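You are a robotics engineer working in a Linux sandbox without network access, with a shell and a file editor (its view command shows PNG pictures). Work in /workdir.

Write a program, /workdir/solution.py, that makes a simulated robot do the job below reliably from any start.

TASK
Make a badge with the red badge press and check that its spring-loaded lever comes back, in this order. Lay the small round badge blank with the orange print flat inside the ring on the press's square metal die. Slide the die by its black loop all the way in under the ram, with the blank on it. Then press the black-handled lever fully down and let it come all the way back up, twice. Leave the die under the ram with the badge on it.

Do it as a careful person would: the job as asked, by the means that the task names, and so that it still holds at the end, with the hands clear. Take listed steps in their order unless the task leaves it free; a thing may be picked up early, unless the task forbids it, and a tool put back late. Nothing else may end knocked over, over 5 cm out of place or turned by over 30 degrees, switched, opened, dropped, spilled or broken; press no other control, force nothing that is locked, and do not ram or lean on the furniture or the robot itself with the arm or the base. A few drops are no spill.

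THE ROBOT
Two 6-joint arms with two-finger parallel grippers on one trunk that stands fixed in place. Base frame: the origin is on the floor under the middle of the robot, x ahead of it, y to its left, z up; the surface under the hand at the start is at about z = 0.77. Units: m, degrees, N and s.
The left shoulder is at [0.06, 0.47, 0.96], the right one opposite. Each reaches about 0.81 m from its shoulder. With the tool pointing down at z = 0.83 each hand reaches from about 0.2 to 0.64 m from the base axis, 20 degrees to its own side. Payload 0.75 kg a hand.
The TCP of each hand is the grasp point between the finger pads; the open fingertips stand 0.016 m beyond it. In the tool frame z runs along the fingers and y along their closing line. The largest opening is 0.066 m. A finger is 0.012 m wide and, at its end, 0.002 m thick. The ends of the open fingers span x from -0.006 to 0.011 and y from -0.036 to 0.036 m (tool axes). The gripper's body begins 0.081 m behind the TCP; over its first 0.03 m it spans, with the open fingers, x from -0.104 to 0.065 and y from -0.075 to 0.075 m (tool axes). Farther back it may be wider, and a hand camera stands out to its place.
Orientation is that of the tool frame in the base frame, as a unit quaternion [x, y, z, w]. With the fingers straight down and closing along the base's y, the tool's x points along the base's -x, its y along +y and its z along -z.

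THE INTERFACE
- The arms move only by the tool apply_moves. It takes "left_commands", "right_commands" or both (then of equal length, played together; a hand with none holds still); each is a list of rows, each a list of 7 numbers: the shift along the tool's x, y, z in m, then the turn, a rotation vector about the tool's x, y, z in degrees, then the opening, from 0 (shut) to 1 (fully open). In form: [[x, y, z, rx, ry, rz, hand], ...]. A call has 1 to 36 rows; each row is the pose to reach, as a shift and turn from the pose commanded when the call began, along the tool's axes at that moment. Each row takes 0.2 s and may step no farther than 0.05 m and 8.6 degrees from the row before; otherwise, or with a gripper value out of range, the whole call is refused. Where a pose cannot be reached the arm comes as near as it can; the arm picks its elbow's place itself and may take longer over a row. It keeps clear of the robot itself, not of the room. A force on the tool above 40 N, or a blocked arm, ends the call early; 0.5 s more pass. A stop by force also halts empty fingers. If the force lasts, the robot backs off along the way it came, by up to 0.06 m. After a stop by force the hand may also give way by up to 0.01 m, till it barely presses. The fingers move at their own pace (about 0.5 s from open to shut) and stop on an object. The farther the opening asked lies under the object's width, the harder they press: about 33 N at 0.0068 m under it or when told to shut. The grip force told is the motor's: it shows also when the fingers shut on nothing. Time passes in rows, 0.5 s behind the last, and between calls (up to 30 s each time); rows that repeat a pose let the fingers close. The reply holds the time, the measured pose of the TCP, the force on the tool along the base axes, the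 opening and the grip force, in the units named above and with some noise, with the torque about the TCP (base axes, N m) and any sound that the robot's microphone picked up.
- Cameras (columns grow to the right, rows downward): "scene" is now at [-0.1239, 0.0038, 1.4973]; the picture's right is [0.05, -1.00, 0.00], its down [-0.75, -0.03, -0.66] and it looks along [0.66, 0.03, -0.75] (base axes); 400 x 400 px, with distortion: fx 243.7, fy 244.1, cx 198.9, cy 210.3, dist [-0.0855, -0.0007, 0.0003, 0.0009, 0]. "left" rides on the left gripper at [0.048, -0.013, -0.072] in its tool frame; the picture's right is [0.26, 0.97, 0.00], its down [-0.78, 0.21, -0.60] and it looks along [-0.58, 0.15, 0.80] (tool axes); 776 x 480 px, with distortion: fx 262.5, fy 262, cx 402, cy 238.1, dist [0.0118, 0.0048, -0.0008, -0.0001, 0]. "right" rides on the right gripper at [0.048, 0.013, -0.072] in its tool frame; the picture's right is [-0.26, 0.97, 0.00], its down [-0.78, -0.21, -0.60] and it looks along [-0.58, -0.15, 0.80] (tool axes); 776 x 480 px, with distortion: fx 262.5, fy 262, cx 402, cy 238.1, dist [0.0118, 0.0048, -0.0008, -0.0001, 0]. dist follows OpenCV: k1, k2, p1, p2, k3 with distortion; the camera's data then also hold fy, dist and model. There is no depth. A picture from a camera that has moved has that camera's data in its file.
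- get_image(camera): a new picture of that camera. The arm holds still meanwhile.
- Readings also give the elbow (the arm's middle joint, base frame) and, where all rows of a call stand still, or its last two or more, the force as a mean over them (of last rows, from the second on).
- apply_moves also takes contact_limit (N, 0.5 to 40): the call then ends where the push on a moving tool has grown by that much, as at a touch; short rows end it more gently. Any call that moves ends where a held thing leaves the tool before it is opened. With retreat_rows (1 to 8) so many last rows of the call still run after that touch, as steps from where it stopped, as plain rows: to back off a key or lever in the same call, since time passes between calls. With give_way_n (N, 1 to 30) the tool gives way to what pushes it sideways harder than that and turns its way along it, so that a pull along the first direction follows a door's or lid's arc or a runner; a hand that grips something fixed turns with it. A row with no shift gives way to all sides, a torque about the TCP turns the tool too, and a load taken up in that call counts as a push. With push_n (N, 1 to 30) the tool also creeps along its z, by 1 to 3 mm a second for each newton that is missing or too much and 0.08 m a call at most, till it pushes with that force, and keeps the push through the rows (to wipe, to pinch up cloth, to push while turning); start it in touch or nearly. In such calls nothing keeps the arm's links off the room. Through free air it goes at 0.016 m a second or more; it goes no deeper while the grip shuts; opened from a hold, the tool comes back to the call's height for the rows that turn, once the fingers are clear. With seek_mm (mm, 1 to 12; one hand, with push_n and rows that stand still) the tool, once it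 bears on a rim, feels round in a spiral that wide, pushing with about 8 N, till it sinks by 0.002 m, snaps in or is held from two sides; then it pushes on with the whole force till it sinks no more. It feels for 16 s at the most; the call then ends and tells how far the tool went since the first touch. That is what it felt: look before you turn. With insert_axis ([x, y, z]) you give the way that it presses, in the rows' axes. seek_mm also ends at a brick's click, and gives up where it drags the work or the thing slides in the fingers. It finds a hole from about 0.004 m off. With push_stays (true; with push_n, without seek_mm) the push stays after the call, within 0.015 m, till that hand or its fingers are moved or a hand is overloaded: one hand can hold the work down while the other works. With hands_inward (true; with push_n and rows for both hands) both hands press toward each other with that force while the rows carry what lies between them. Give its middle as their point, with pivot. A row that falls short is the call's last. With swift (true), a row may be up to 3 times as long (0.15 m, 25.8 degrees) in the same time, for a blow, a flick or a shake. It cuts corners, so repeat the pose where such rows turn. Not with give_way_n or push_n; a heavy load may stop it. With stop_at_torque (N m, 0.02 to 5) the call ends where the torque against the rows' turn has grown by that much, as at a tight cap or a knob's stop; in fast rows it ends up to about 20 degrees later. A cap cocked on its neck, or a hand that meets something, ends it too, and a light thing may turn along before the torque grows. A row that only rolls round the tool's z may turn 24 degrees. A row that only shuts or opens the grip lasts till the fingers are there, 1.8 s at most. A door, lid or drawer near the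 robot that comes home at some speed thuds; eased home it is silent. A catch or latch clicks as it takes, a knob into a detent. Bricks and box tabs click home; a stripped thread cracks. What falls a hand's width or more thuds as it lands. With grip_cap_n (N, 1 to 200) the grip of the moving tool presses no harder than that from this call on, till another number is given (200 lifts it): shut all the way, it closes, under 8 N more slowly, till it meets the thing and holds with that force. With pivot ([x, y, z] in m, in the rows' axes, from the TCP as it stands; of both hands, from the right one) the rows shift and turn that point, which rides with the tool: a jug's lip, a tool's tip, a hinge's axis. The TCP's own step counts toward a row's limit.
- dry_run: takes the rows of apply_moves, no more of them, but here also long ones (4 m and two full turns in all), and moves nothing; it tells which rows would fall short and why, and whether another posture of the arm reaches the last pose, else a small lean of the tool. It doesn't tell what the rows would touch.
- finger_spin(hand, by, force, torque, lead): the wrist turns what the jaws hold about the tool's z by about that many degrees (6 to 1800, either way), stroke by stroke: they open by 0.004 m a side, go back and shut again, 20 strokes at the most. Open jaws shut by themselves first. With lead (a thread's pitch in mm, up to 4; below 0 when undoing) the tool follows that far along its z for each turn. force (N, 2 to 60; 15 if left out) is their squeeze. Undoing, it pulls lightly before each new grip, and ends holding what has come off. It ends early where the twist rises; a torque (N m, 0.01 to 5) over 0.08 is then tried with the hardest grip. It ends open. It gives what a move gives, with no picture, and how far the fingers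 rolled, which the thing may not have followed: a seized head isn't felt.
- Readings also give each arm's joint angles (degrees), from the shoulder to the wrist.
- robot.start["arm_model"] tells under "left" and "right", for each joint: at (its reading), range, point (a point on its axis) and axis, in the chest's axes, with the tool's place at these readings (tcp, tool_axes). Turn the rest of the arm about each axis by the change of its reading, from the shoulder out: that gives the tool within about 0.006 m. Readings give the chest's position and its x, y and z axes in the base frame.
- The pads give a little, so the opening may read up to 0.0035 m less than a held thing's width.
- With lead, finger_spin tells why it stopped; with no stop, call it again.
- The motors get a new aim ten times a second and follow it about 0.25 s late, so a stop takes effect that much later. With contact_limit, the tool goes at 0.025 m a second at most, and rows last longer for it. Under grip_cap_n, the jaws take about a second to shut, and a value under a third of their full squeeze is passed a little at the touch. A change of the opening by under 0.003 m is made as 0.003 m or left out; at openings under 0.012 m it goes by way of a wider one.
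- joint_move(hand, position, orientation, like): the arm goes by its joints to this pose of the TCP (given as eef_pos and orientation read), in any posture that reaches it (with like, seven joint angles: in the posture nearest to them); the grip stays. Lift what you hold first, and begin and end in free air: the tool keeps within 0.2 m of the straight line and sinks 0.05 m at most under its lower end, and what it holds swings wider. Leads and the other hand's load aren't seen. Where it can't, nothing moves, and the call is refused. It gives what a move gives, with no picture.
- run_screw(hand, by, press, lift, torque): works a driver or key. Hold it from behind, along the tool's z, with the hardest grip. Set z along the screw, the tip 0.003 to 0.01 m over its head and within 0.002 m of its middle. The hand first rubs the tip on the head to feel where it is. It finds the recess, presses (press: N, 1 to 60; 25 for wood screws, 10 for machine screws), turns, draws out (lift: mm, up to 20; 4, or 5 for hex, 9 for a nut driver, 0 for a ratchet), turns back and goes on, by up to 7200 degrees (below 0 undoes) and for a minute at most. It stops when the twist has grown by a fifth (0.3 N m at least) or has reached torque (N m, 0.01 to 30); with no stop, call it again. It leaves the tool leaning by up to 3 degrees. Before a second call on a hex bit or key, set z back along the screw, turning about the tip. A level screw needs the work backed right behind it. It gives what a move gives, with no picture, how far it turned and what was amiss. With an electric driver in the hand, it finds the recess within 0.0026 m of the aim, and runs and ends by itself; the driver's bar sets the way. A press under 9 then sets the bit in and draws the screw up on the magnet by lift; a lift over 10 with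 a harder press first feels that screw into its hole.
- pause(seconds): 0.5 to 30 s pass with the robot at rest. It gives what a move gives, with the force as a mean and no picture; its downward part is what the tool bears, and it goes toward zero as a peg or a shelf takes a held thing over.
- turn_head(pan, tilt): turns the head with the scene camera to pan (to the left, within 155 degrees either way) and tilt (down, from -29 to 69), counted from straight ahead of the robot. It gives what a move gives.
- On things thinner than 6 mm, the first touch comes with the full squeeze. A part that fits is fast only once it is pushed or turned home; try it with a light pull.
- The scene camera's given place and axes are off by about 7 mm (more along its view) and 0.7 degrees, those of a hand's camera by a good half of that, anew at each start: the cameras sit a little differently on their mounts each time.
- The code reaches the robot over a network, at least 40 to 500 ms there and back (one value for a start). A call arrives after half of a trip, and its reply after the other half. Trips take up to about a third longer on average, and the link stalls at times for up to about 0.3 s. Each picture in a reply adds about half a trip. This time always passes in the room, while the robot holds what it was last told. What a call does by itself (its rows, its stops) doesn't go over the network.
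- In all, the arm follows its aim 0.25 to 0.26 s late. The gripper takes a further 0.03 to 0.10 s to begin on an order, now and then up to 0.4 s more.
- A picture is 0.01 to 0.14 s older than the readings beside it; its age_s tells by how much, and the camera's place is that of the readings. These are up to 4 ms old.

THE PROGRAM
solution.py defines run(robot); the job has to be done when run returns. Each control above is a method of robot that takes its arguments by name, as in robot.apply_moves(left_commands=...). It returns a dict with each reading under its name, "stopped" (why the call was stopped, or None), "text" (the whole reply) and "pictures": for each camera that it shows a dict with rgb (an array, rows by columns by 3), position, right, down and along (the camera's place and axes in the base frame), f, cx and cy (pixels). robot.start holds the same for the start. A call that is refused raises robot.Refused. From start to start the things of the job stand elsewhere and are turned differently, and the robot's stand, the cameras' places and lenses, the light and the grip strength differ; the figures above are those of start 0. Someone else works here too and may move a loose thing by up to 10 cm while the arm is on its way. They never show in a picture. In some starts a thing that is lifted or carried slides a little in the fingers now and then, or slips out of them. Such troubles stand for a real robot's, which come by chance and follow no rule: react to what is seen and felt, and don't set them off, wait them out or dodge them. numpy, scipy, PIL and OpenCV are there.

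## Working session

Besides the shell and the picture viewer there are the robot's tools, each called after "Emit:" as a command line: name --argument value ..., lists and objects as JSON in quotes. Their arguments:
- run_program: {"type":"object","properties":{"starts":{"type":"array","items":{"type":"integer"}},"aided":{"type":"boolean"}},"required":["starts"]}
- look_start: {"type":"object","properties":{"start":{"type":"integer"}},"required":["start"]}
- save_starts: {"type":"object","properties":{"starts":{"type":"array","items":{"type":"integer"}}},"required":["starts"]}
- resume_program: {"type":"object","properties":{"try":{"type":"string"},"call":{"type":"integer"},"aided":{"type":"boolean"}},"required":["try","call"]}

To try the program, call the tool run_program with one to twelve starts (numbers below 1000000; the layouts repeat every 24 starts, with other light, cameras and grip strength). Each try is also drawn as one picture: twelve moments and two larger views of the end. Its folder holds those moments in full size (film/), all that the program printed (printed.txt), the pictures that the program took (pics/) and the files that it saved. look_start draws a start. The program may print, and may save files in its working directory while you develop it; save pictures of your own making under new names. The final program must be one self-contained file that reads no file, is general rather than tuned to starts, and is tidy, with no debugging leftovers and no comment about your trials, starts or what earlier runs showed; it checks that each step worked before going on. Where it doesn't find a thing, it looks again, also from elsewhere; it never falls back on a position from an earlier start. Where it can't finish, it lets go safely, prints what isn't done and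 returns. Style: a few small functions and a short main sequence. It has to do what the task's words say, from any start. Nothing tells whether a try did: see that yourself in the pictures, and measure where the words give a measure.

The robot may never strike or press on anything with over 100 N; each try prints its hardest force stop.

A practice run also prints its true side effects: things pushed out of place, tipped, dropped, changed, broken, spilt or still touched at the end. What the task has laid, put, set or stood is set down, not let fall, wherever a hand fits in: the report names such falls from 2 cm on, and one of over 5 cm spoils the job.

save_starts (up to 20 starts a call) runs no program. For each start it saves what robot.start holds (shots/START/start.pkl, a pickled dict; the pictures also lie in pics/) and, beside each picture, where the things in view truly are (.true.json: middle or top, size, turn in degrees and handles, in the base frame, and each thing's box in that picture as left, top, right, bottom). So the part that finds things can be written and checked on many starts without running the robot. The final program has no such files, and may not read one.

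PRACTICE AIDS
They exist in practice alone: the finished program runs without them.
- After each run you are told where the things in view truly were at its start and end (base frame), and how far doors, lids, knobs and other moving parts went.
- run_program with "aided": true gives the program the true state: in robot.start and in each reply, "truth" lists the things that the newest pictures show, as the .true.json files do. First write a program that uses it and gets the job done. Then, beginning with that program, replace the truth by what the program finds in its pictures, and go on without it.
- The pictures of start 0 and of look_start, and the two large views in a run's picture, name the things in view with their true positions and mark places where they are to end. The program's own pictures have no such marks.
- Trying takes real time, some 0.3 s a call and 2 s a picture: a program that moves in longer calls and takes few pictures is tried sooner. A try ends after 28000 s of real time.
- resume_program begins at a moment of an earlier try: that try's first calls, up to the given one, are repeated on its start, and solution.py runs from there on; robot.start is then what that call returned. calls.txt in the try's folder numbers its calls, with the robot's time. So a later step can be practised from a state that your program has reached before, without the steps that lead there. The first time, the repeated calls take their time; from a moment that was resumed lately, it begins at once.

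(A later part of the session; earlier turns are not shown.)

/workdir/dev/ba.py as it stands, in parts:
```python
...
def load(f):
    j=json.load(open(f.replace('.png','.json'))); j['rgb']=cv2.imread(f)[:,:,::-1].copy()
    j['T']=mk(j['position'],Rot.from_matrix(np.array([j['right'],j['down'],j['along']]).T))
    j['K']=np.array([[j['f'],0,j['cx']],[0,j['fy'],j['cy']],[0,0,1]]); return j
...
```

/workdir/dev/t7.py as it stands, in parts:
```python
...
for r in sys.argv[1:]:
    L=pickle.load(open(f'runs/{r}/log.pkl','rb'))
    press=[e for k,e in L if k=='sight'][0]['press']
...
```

Emit:
run_program --starts '[7,2,11]' --aided true

```text
start 7: the program crashed; ended at 34 s after 25 calls; force stops 0; side effects: badge press die is still touched; badge press die was not taken as far as it goes; picture: runs/007_start7/film.png
truly, at the start (base frame, m): badge blank middle [0.615, 0.105, 0.774], turned 77.0 degrees; badge die top [0.52, -0.05, 0.806], turned -90.0 degrees; badge die middle [0.514, -0.05, 0.798], slid to 0.0 (shut 0.0, open 0.095); badge press lever middle [0.609, -0.05, 0.955], turned to -0.0 degrees (shut 0.0, open 60.0)
truly, at the end (base frame, m): badge blank middle [0.615, 0.105, 0.774], turned 77.0 degrees; badge die top [0.54, -0.05, 0.806], turned -90.0 degrees; badge die middle [0.534, -0.05, 0.798], slid to 0.0196 (shut 0.0, open 0.095); badge press lever middle [0.609, -0.05, 0.955], turned to -0.0 degrees (shut 0.0, open 60.0); badge press middle [0.575, -0.05, 0.832], turned -90.0 degrees
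truly, parts that move: badge die slides from 0 (shut) to 95 (open) mm: 0 at the start, 0 to 19.6 on the way, 19.6 at the end; badge press lever turns from 0 (shut) to 60 (open) degrees: -0 at the start, -0 to -0 on the way, -0 at the end
   t 0 tips [ 271.9   93.4 1149. ] gap 66.0 F [-2.  3. -2.] TRUE slid 0.0 lever -0.0 blank [ 95. 155.   4.] tilt 0 
 look #0 left
 look #1 scene
  spot_press [160] (array([530.1, -52.9, 770. ]), array([ 0. , -0. , -0.6]))
   t 3 tips [-31.7  99.8 156.6] gap 66.0 F [ 1. -1.  6.] TRUE slid 0.0 lever -0.0 blank [ 95. 155.   4.] tilt 0 
 look #2 left
  sight [81] True jump [13.3  4.1  7.5] tips [-18.4 104.  164. ] turn [-2.8  1.   0.4]
== find_blank
 look #3 left
  see_blank [13, 13, 12] None
   t 6 tips [-30.2 100.2 153.7] gap 66.0 F [ 18. -14.  -1.] TRUE slid 0.0 lever -0.0 blank [ 95. 155.   4.] tilt 0 
 look #4 scene
  spot_blank [] None
 look #5 left
  spot_blank [] None
 look #6 right
  spot_blank [] None
 look #7 scene
  spot_blank [] None
 look #8 scene
  spot_blank [] None
 look #9 scene
  spot_blank [] None
   t 18 tips [ -1.4  41.7 113.4] gap 66.0 F [-17.  17.  -0.] TRUE slid 0.0 lever -0.0 blank [ 95. 155.   4.] tilt 0 
 look #10 left
  see_blank [10, 8, 29] [ 1.1 16.7 84.1]
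== pick_up
   t 20 tips [ -1.4  40.5 113.7] gap 55.9 F [-15.  15.   0.] TRUE slid 0.0 lever -0.0 blank [] tilt [] 
   t 22 tips [  0.6  17.  147.2] gap 55.9 F [ 4. -2. -6.] TRUE slid 0.0 lever -0.0 blank [] tilt [] 
 look #11 left
  see_blank [14, 8, 26] [ 0.3 12.3 89.4]
   t 24 tips [ -0.6  12.1 103.2] gap 55.9 F [-0. -0.  6.] TRUE slid 0.0 lever -0.0 blank [ 95. 155.   4.] tilt 0 
 look #12 left
  see_blank [9, 10, 26] [-1.1 11.2 81.3]
   t 26 tips [-1.  10.8 96.2] gap 55.9 F [ 3. -2.  7.] TRUE slid 0.0 lever -0.0 blank [] tilt [] 
   t 29 tips [-2.3 11.  45.9] gap 55.9 F [ 3. -3.  5.] TRUE slid 0.0 lever -0.0 blank [] tilt [] 
   t 34 tips [-2.9  9.3 46.3] gap 0.0 F [-13.  12.   4.] TRUE slid 19.6 lever -0.0 blank [] tilt [] 
Traceback (most recent call last):
  File "solution.py", line 706, in run
    try: _run(robot)
         ~~~~^^^^^^^
  File "solution.py", line 646, in run
    lay_blank(arm, press)
    ~~~~~~~~~^^^^^^^^^^^^
  File "solution.py", line 561, in lay_blank
    pick_up(arm, press, find_blank(arm, press))
    ~~~~~~~^^^^^^^^^^^^^^^^^^^^^^^^^^^^^^^^^^^^
  File "solution.py", line 688, in g
    r = f(*a, **k)
  File "solution.py", line 534, in pick_up
    raise Trouble("the fingers missed the blank")
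<run_path>.Trouble: the fingers missed the blank

start 2: the program crashed; ended at 108 s after 61 calls; force stops 1, the hardest at 40 N; side effects: badge press lever is still touched; picture: runs/007_start2/film.png
truly, at the start (base frame, m): badge blank middle [0.518, 0.092, 0.774], turned 12.0 degrees; badge die top [0.47, 0.0, 0.806], turned -90.0 degrees; badge die middle [0.464, 0.0, 0.798], slid to 0.0 (shut 0.0, open 0.095); badge press lever middle [0.559, 0.0, 0.955], turned to -0.0 degrees (shut 0.0, open 60.0); taper candle middle [0.633, -0.405, 1.103], turned 90.0 degrees; taper candle middle [0.73, -0.39, 1.148], turned 90.0 degrees; taper candle middle [0.744, -0.487, 1.103], turned 90.0 degrees
truly, at the end (base frame, m): badge blank middle [0.566, 0.001, 0.811], turned 3.0 degrees; badge die top [0.564, 0.0, 0.806], turned -90.0 degrees; badge die middle [0.558, 0.0, 0.798], slid to 0.0943 (shut 0.0, open 0.095); badge press lever middle [0.525, 0.0, 0.868], turned to 55.4 degrees (shut 0.0, open 60.0); badge press middle [0.525, 0.0, 0.832], turned -90.0 degrees; taper candle middle [0.633, -0.405, 1.103], turned 90.0 degrees; taper candle middle [0.73, -0.39, 1.148], turned 90.0 degrees; taper candle middle [0.744, -0.487, 1.103], turned 90.0 degrees
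truly, parts that move: badge die slides from 0 (shut) to 95 (open) mm: 0 at the start, 0 to 95 on the way, 94.3 at the end; badge press lever turns from 0 (shut) to 60 (open) degrees: -0 at the start, -0 to 55.8 on the way, 55.4 at the end
 81 tips [54.3 78.  96.1] gap 66.0 F [-6.  3.  4.] TRUE slid 95.0 lever -0.0 blank [96.  1. 41.] tilt 0 
   t 89 tips [ 19.   60.5 236.2] gap 66.0 F [ 16. -11.  -3.] TRUE slid 95.0 lever -0.0 blank [96.  1. 41.] tilt 0 
   t 93 tips [ -1.1  49.  331. ] gap 66.0 F [ 1. -1. -7.] TRUE slid 95.0 lever -0.0 blank [96.  1. 41.] tilt 0 
 look #20 left
  sight [62] True jump [-1.1 -8.9  6.7] tips [ -2.2  40.1 337.8] turn [ 2.9 -3.8 -4.3]
  see_lever [62] 60.0
== work_lever
   t 98 tips [ 57.  -26.3 268.2] gap 66.0 F [-15.  11.   2.] TRUE slid 95.0 lever -0.0 blank [96.  1. 41.] tilt 0 
   t 105 tips [-27.3 -27.6  97.3] gap 66.0 F [-9.  9. 10.] TRUE slid 95.0 lever 52.7 blank [96.  1. 41.] tilt 0 
  hand_angle [] 6.3
   t 106 tips [-26.8 -27.8  88.7] gap 66.0 F [ 7. -6. 11.] TRUE slid 95.0 lever 54.9 blank [96.  1. 41.] tilt 0 
  hand_angle [] 3.8
   t 107 tips [-25.4 -28.8  84.6] gap 66.0 F [ 2.  0. 13.] TRUE slid 94.9 lever 55.8 blank [95.9  1.  41. ] tilt 1 
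  hand_angle [] 2.4
   t 108 tips [-23.1 -31.6  86.2] gap 66.0 F [-3.  1.  2.] TRUE slid 94.3 lever 55.4 blank [96.3  1.  41. ] tilt 1 stopped in row 2 (left hand): the force on the tool passed its limit at 40 N (the readings are from after the stop); the commanded pose is now the measured one
Traceback (most recent call last):
  File "solution.py", line 706, in run
    try: _run(robot)
         ~~~~^^^^^^^
  File "solution.py", line 650, in run
    work_lever(arm, press)
    ~~~~~~~~~~^^^^^^^^^^^^
  File "solution.py", line 688, in g
    r = f(*a, **k)
  File "solution.py", line 627, in work_lever
    arc(aim, aim - 2.5)
    ~~~^^^^^^^^^^^^^^^^
  File "solution.py", line 620, in arc
    arm.follow([at_handle(press, angle) for angle in np.linspace(start, end, int(abs(end - start) / 3) + 2)[1:]])
    ~~~~~~~~~~^^^^^^^^^^^^^^^^^^^^^^^^^^^^^^^^^^^^^^^^^^^^^^^^^^^^^^^^^^^^^^^^^^^^^^^^^^^^^^^^^^^^^^^^^^^^^^^^^^^
  File "solution.py", line 365, in follow
    self.send(aims[1:])
    ~~~~~~~~~^^^^^^^^^^
  File "solution.py", line 354, in send
    raise Trouble(f"the arm was stopped ({reply['stopped']})")
<run_path>.Trouble: the arm was stopped (stopped in row 2 (left hand): the force on the tool passed its limit at 40 N (the readings are from after the stop); the commanded pose is now the measured one)

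start 11: the program crashed; ended at 36 s after 29 calls; force stops 0; side effects: badge press die is still touched; badge press die was not taken as far as it goes; picture: runs/007_start11/film.png
truly, at the start (base frame, m): badge blank middle [0.657, 0.237, 0.774], turned -123.0 degrees; badge die top [0.52, 0.0, 0.806], turned -90.0 degrees; badge die middle [0.514, 0.0, 0.798], slid to 0.0 (shut 0.0, open 0.095); badge press lever middle [0.609, 0.0, 0.955], turned to -0.0 degrees (shut 0.0, open 60.0)
truly, at the end (base frame, m): badge die top [0.526, 0.0, 0.806], turned -90.0 degrees; badge die middle [0.52, 0.0, 0.798], slid to 0.0055 (shut 0.0, open 0.095); badge press lever middle [0.609, 0.0, 0.955], turned to -0.0 degrees (shut 0.0, open 60.0); badge press middle [0.575, 0.0, 0.832], turned -90.0 degrees
truly, parts that move: badge die slides from 0 (shut) to 95 (open) mm: 0 at the start, 0 to 5.5 on the way, 5.5 at the end; badge press lever turns from 0 (shut) to 60 (open) degrees: -0 at the start, -0 to -0 on the way, -0 at the end
8] tips [-32.  116.3 162.7] turn [ 0.2 -1.9 -1.4]
== find_blank
 look #3 left
  see_blank [13, 14, 18] None
   t 6 tips [-31.1 101.6 160.4] gap 66.0 F [-14.  11.  -2.] TRUE slid 0.0 lever -0.0 blank [137. 237.   4.] tilt 0 
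 look #4 scene
  spot_blank [] None
 look #5 left
  spot_blank [] None
 look #6 right
  spot_blank [] None
 look #7 scene
  spot_blank [] None
 look #8 scene
  spot_blank [] None
 look #9 scene
  spot_blank [] None
   t 17 tips [ -1.8  40.7 113.7] gap 66.0 F [-16.  12.   3.] TRUE slid 0.0 lever -0.0 blank [137. 237.   4.] tilt 0 
 look #10 left
  see_blank [8, 12, 28] [ 0.7 15.4 83.1]
== pick_up
   t 19 tips [ -1.5  39.9 114.1] gap 56.1 F [-10.   9.   3.] TRUE slid 0.0 lever -0.0 blank [] tilt [] 
   t 21 tips [  0.4  15.8 151.5] gap 56.1 F [-18.  17.  -2.] TRUE slid 0.0 lever -0.0 blank [] tilt [] 
 look #11 left
  see_blank [12, 10, 24] [ 1.1  9.2 90.9]
   t 24 tips [  2.1   9.7 105.3] gap 56.1 F [ 4. -3.  6.] TRUE slid 0.0 lever -0.0 blank [] tilt [] 
 look #12 left
  see_blank [14, 10, 24] [ 1.   7.7 82.1]
   t 25 tips [-1.1  8.7 92.7] gap 56.1 F [-12.  10.   3.] TRUE slid 0.0 lever -0.0 blank [] tilt [] 
   t 26 tips [ 1.2  8.1 94.2] gap 56.1 F [-1.  2. -6.] TRUE slid 0.0 lever -0.0 blank [] tilt [] 
   t 27 tips [ 3.   6.8 97.7] gap 56.1 F [-4.  4. -7.] TRUE slid 0.0 lever -0.0 blank [] tilt [] 
   t 28 tips [ 0.3  8.5 94.1] gap 56.1 F [12. -9. -4.] TRUE slid 0.0 lever -0.0 blank [] tilt [] 
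   t 29 tips [ 1.1  8.  96.6] gap 56.1 F [ 2. -1. -5.] TRUE slid 0.0 lever -0.0 blank [] tilt [] 
   t 32 tips [ 1.1  5.7 47.6] gap 56.1 F [ 4. -3.  6.] TRUE slid 0.0 lever -0.0 blank [] tilt [] 
   t 36 tips [-0.9  4.6 45.7] gap 0.0 F [-11.   9.   4.] TRUE slid 5.5 lever -0.0 blank [] tilt [] 
Traceback (most recent call last):
  File "solution.py", line 706, in run
    try: _run(robot)
         ~~~~^^^^^^^
  File "solution.py", line 646, in run
    lay_blank(arm, press)
    ~~~~~~~~~^^^^^^^^^^^^
  File "solution.py", line 561, in lay_blank
    pick_up(arm, press, find_blank(arm, press))
    ~~~~~~~^^^^^^^^^^^^^^^^^^^^^^^^^^^^^^^^^^^^
  File "solution.py", line 688, in g
    r = f(*a, **k)
  File "solution.py", line 534, in pick_up
    raise Trouble("the fingers missed the blank")
<run_path>.Trouble: the fingers missed the blank
```

```bash
cd /workdir; cat > dev/lm.py <<'E'
# lm.py out cols run:idx ...   montage of logged looks
import sys,pickle,cv2,numpy as np
out,cols=sys.argv[1],int(sys.argv[2]); ims=[]; C={}
for a in sys.argv[3:]:
    r,ids=a.split(':')
    L=C.setdefault(r,pickle.load(open(f'runs/{r}/log.pkl','rb')))
    for i in map(int,ids.split(',')):
        im=L[i][1]['picture']['rgb'][...,::-1].copy()
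        if im.shape[1]==776: im=im[::-1,::-1].copy()
        else: im=np.pad(cv2.resize(im,(480,480)),((0,0),(0,296),(0,0)))
        cv2.putText(im,f'{r} #{i}',(5,20),0,0.6,(0,255,255),2); ims.append(im)
while len(ims)%cols: ims.append(ims[0]*0)
m=np.vstack([np.hstack(ims[i:i+cols]) for i in range(0,len(ims),cols)])
cv2.imwrite(out,cv2.resize(m,None,fx=0.75,fy=0.75,interpolation=cv2.INTER_AREA))
E
python dev/lm.py m.png 2 007_start7:3,4,10 007_start11:3 007_start2:19,20; cut -c1-170 runs/007_start2/printed.txt | head -120
```

```text
   t 0 tips [ 259.8  123.9 1149.1] gap 66.0 F [ 1. -1.  1.] TRUE slid 0.0 lever -0.0 blank [48. 92.  4.] tilt 0 
 look #0 left
 look #1 scene
  spot_press [184] (array([477. ,   6.4, 770. ]), array([-0. ,  0. ,  0.2]))
   t 3 tips [-31.5  99.3 157.9] gap 66.0 F [ 1. -3.  6.] TRUE slid 0.0 lever -0.0 blank [48. 92.  4.] tilt 0 
 look #2 left
  sight [77] True jump [ 2.5  6.1 -0.2] tips [-29.  105.4 157.7] turn [ 2.5 -2.7 -5.3]
== find_blank
 look #3 left
  see_blank [13, 16, 12] None
   t 5 tips [-29.6 100.1 159.3] gap 66.0 F [ 15. -11.  -0.] TRUE slid 0.0 lever -0.0 blank [48. 92.  4.] tilt 0 
 look #4 scene
  spot_blank [] None
 look #5 left
  spot_blank [] None
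 look #6 right
  spot_blank [] None
 look #7 scene
  spot_blank [] None
 look #8 scene
  spot_blank [] None
 look #9 scene
  spot_blank [] [37.4 93.5  7. ]
   t 15 tips [37.7 96.  86.1] gap 66.0 F [-13.   9.   2.] TRUE slid 0.0 lever -0.0 blank [48. 92.  4.] tilt 0 
 look #10 left
  see_blank [24, 25, 27] [49.3 96.2  8.2]
== pick_up
   t 17 tips [39.8 96.3 85.9] gap 55.9 F [-12.   9.   3.] TRUE slid 0.0 lever -0.0 blank [48. 92.  4.] tilt 0 
   t 18 tips [48.5 96.1 78.4] gap 55.9 F [-15.  10.   2.] TRUE slid 0.0 lever -0.0 blank [48. 92.  4.] tilt 0 
 look #11 left
  see_blank [28, 26, 24] [49.4 97.3  7.5]
   t 20 tips [50.  97.5 21.9] gap 55.9 F [ 3. -2.  5.] TRUE slid 0.0 lever -0.0 blank [48. 92.  4.] tilt 0 
 look #12 left
  see_blank [24, 24, 4] [50.8 99.6  7.1]
   t 22 tips [ 50.2 100.7  19.5] gap 55.9 F [ 14. -11.  -7.] TRUE slid 0.0 lever -0.0 blank [48. 92.  4.] tilt 0 
   t 23 tips [49.  98.9 20.4] gap 55.9 F [-4.  1. -6.] TRUE slid 0.0 lever -0.0 blank [48. 92.  4.] tilt 0 
   t 23 tips [49.5 99.5 20.4] gap 55.9 F [ 2. -2. -7.] TRUE slid 0.0 lever -0.0 blank [48. 92.  4.] tilt 0 
   t 24 tips [50.4 99.7 21.3] gap 55.9 F [-2.  1. -7.] TRUE slid 0.0 lever -0.0 blank [48. 92.  4.] tilt 0 
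   t 26 tips [53.1 99.1  7.6] gap 55.9 F [-5.  2.  6.] TRUE slid 0.0 lever -0.0 blank [48. 92.  4.] tilt 0 
   t 28 tips [54.3 98.6  7.1] gap 36.7 F [-6.  4.  5.] TRUE slid 0.0 lever -0.0 blank [49. 92.  4.] tilt 0 
== set_in_ring
   t 30 tips [ 53.6 100.8  60.2] gap 36.7 F [-1.  0. -9.] TRUE slid 0.0 lever -0.0 blank [49. 96. 56.] tilt 0 
   t 37 tips [-0.8  0.6 63.6] gap 36.7 F [-14.  14.   2.] TRUE slid 0.0 lever -0.0 blank [-5. -2. 59.] tilt 1 
 look #13 left
  sight [62] True jump [-1.1 -6.2  0.3] tips [-2.  -5.6 63.8] turn [ 3.3 -3.  -5.8]
  see_die [62, 27] [0.6 0.  0.3]
  see_blank [28, 28] [-3.6 -2.4 65. ]
  ring_offset [62, 27, 28, 28] [-4.2 -2.4 19.7]
   t 38 tips [ 2.9 -3.2 57.8] gap 36.7 F [ 3. -4.  6.] TRUE slid 0.0 lever -0.0 blank [ 0.  0. 53.] tilt 1 
 look #14 left
  sight [64] True jump [-0.1 -0.1  0.2] tips [ 2.7 -3.3 57.9] turn [ 3.2 -3.2 -5.8]
  see_die [64, 29] [0.5 0.  0.6]
  see_blank [35, 35] [ 1.2 -0.  58.9]
  ring_offset [64, 29, 35, 35] [ 0.7 -0.1 13.3]
   t 40 tips [ 3.6 -2.5 48.2] gap 36.7 F [ 2. -3.  5.] TRUE slid 0.0 lever -0.0 blank [ 0.  1. 43.] tilt 1 
 look #15 left
  sight [60] True jump [-0.5 -0.2 -0.3] tips [ 3.  -2.7 47.9] turn [ 3.2 -3.  -5.9]
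  see_die [60, 29] [0.6 0.1 0.7]
  see_blank [30, 16] [ 1.4  0.6 48.8]
  ring_offset [60, 29, 30, 16] [0.8 0.5 3.1]
   t 41 tips [ 2.7 -2.2 46.6] gap 49.7 F [-1.  1.  5.] TRUE slid -0.0 lever -0.0 blank [ 0.  1. 42.] tilt 0 
   t 43 tips [ 2.4 -0.9 81.8] gap 49.7 F [-1.  1. -9.] TRUE slid 0.0 lever -0.0 blank [ 0.  1. 41.] tilt 0 
 look #16 left
  sight [76] True jump [0.9 1.8 0. ] tips [ 3.3  0.9 81.9] turn [ 2.6 -2.9 -5.5]
  see_die [76, 32] [0.3 0.3 0.3]
  see_blank [28, 18] [ 1.2  1.5 46.4]
  ring_offset [76, 32, 28, 18] [0.9 1.3 1.2]
== slide_die
   t 45 tips [ 3.7  0.4 84.1] gap 25.7 F [-1.  1. -9.] TRUE slid 0.0 lever -0.0 blank [ 0.  1. 41.] tilt 0 
   t 52 tips [-84.1  -2.   82.8] gap 25.7 F [ 12. -12.  -8.] TRUE slid 0.0 lever -0.0 blank [ 0.  1. 41.] tilt 0 
 look #17 left
  sight [92] True jump [-5.5 -4.4  1.1] tips [-89.6  -6.4  83.8] turn [ 2.3 -2.9 -6.4]
  see_die [92, 25] [0.8 0.2 0. ]
   t 54 tips [-68.5  -2.5  47.6] gap 25.7 F [-8.  9.  9.] TRUE slid 0.0 lever -0.0 blank [ 0.  1. 41.] tilt 0 
 look #18 left
  sight [78] True jump [-0.1 -1.9  1.2] tips [-68.7  -4.4  48.7] turn [ 1.6 -2.8 -6.7]
  see_die [78, 30] [0.7 0.2 0.4]
   t 56 tips [-66.2  -2.   45.3] gap 25.7 F [-5.  5.  6.] TRUE slid 0.0 lever -0.0 blank [ 0.  1. 41.] tilt 0 
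   t 57 tips [-68.1  -2.   43.7] gap 25.7 F [ 2. -0.  3.] TRUE slid 0.0 lever -0.0 blank [ 0.  1. 41.] tilt 0 
   t 59 tips [-62.   -2.8  28.8] gap 25.7 F [-8.  8.  9.] TRUE slid 0.0 lever -0.0 blank [ 0.  1. 41.] tilt 0 
   t 61 tips [-59.3  -3.3  29.5] gap 9.9 F [-2.  4.  7.] TRUE slid 0.9 lever -0.0 blank [ 0.9  1.  42. ] tilt 0 
   t 69 tips [33.8 -7.1 31. ] gap 10.1 F [-25.  18.  12.] TRUE slid 95.0 lever -0.0 blank [96.  1. 42.] tilt 0 
   t 70 tips [40.1 -6.  34.2] gap 26.3 F [-16.  10.  10.] TRUE slid 95.0 lever -0.0 blank [96.  1. 41.] tilt 0 
   t 75 tips [-35.4  -2.2  81.1] gap 26.3 F [ 14. -11.  -8.] TRUE slid 95.0 lever -0.0 blank [96.  1. 41.] tilt 0 
== check_die
   t 79 tips [50.2 70.8 99. ] gap 26.3 F [-17.  10.   2.] TRUE slid 95.0 lever -0.0 blank [96.  1. 41.] tilt 0 
 look #19 left
  sight [61] True jump [ 3.4  7.3 -3.5] tips [53.7 78.  95.5] turn [ 2.9 -2.6 -5.7]
  see_die [61, 22] [94.7  0.9  1.1]
  see_blank [32, 33] [95.7  2.4 50.7]
  ring_offset [61, 22, 32, 33] [1.  1.5 4.6]
   t 81 tips [54.3 78.  96.1] gap 66.0 F [-6.  3.  4.] TRUE slid 95.0 lever -0.0 blank [96.  1. 41.] tilt 0 
   t 89 tips [ 19.   60.5 236.2] gap 66.0 F [ 16. -11.  -3.] TRUE slid 95.0 lever -0.0 blank [96.  1. 41.] tilt 0 
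   t 93 tips [ -1.1  49.  331. ] gap 66.0 F [ 1. -1. -7.] TRUE slid 95.0 lever -0.0 blank [96.  1. 41.] tilt 0 
 look #20 left
  sight [62] True jump [-1.1 -8.9  6.7] tips [ -2.2  40.1 337.8] turn [ 2.9 -3.8 -4.3]
  see_lever [62] 60.0
== work_lever
   t 98 tips [ 57.  -26.3 268.2] gap 66.0 F [-15.  11.   2.] TRUE slid 95.0 lever -0.0 blank [96.  1. 41.] tilt 0 
   t 105 tips [-27.3 -27.6  97.3] gap 66.0 F [-9.  9. 10.] TRUE slid 95.0 lever 52.7 blank [96.  1. 41.] tilt 0 
  hand_angle [] 6.3
   t 106 tips [-26.8 -27.8  88.7] gap 66.0 F [ 7. -6. 11.] TRUE slid 95.0 lever 54.9 blank [96.  1. 41.] tilt 0 
  hand_angle [] 3.8
   t 107 tips [-25.4 -28.8  84.6] gap 66.0 F [ 2.  0. 13.] TRUE slid 94.9 lever 55.8 blank [95.9  1.  41. ] tilt 1 
  hand_angle [] 2.4
   t 108 tips [-23.1 -31.6  86.2] gap 66.0 F [-3.  1.  2.] TRUE slid 94.3 lever 55.4 blank [96.3  1.  41. ] tilt 1 stopped in row 2 (left hand): the force on the tool pas
Traceback (most recent call last):
  File "solution.py", line 706, in run
    try: _run(robot)
         ~~~~^^^^^^^
  File "solution.py", line 650, in run
    work_lever(arm, press)
    ~~~~~~~~~~^^^^^^^^^^^^
  File "solution.py", line 688, in g
    r = f(*a, **k)
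  File "solution.py", line 627, in work_lever
```

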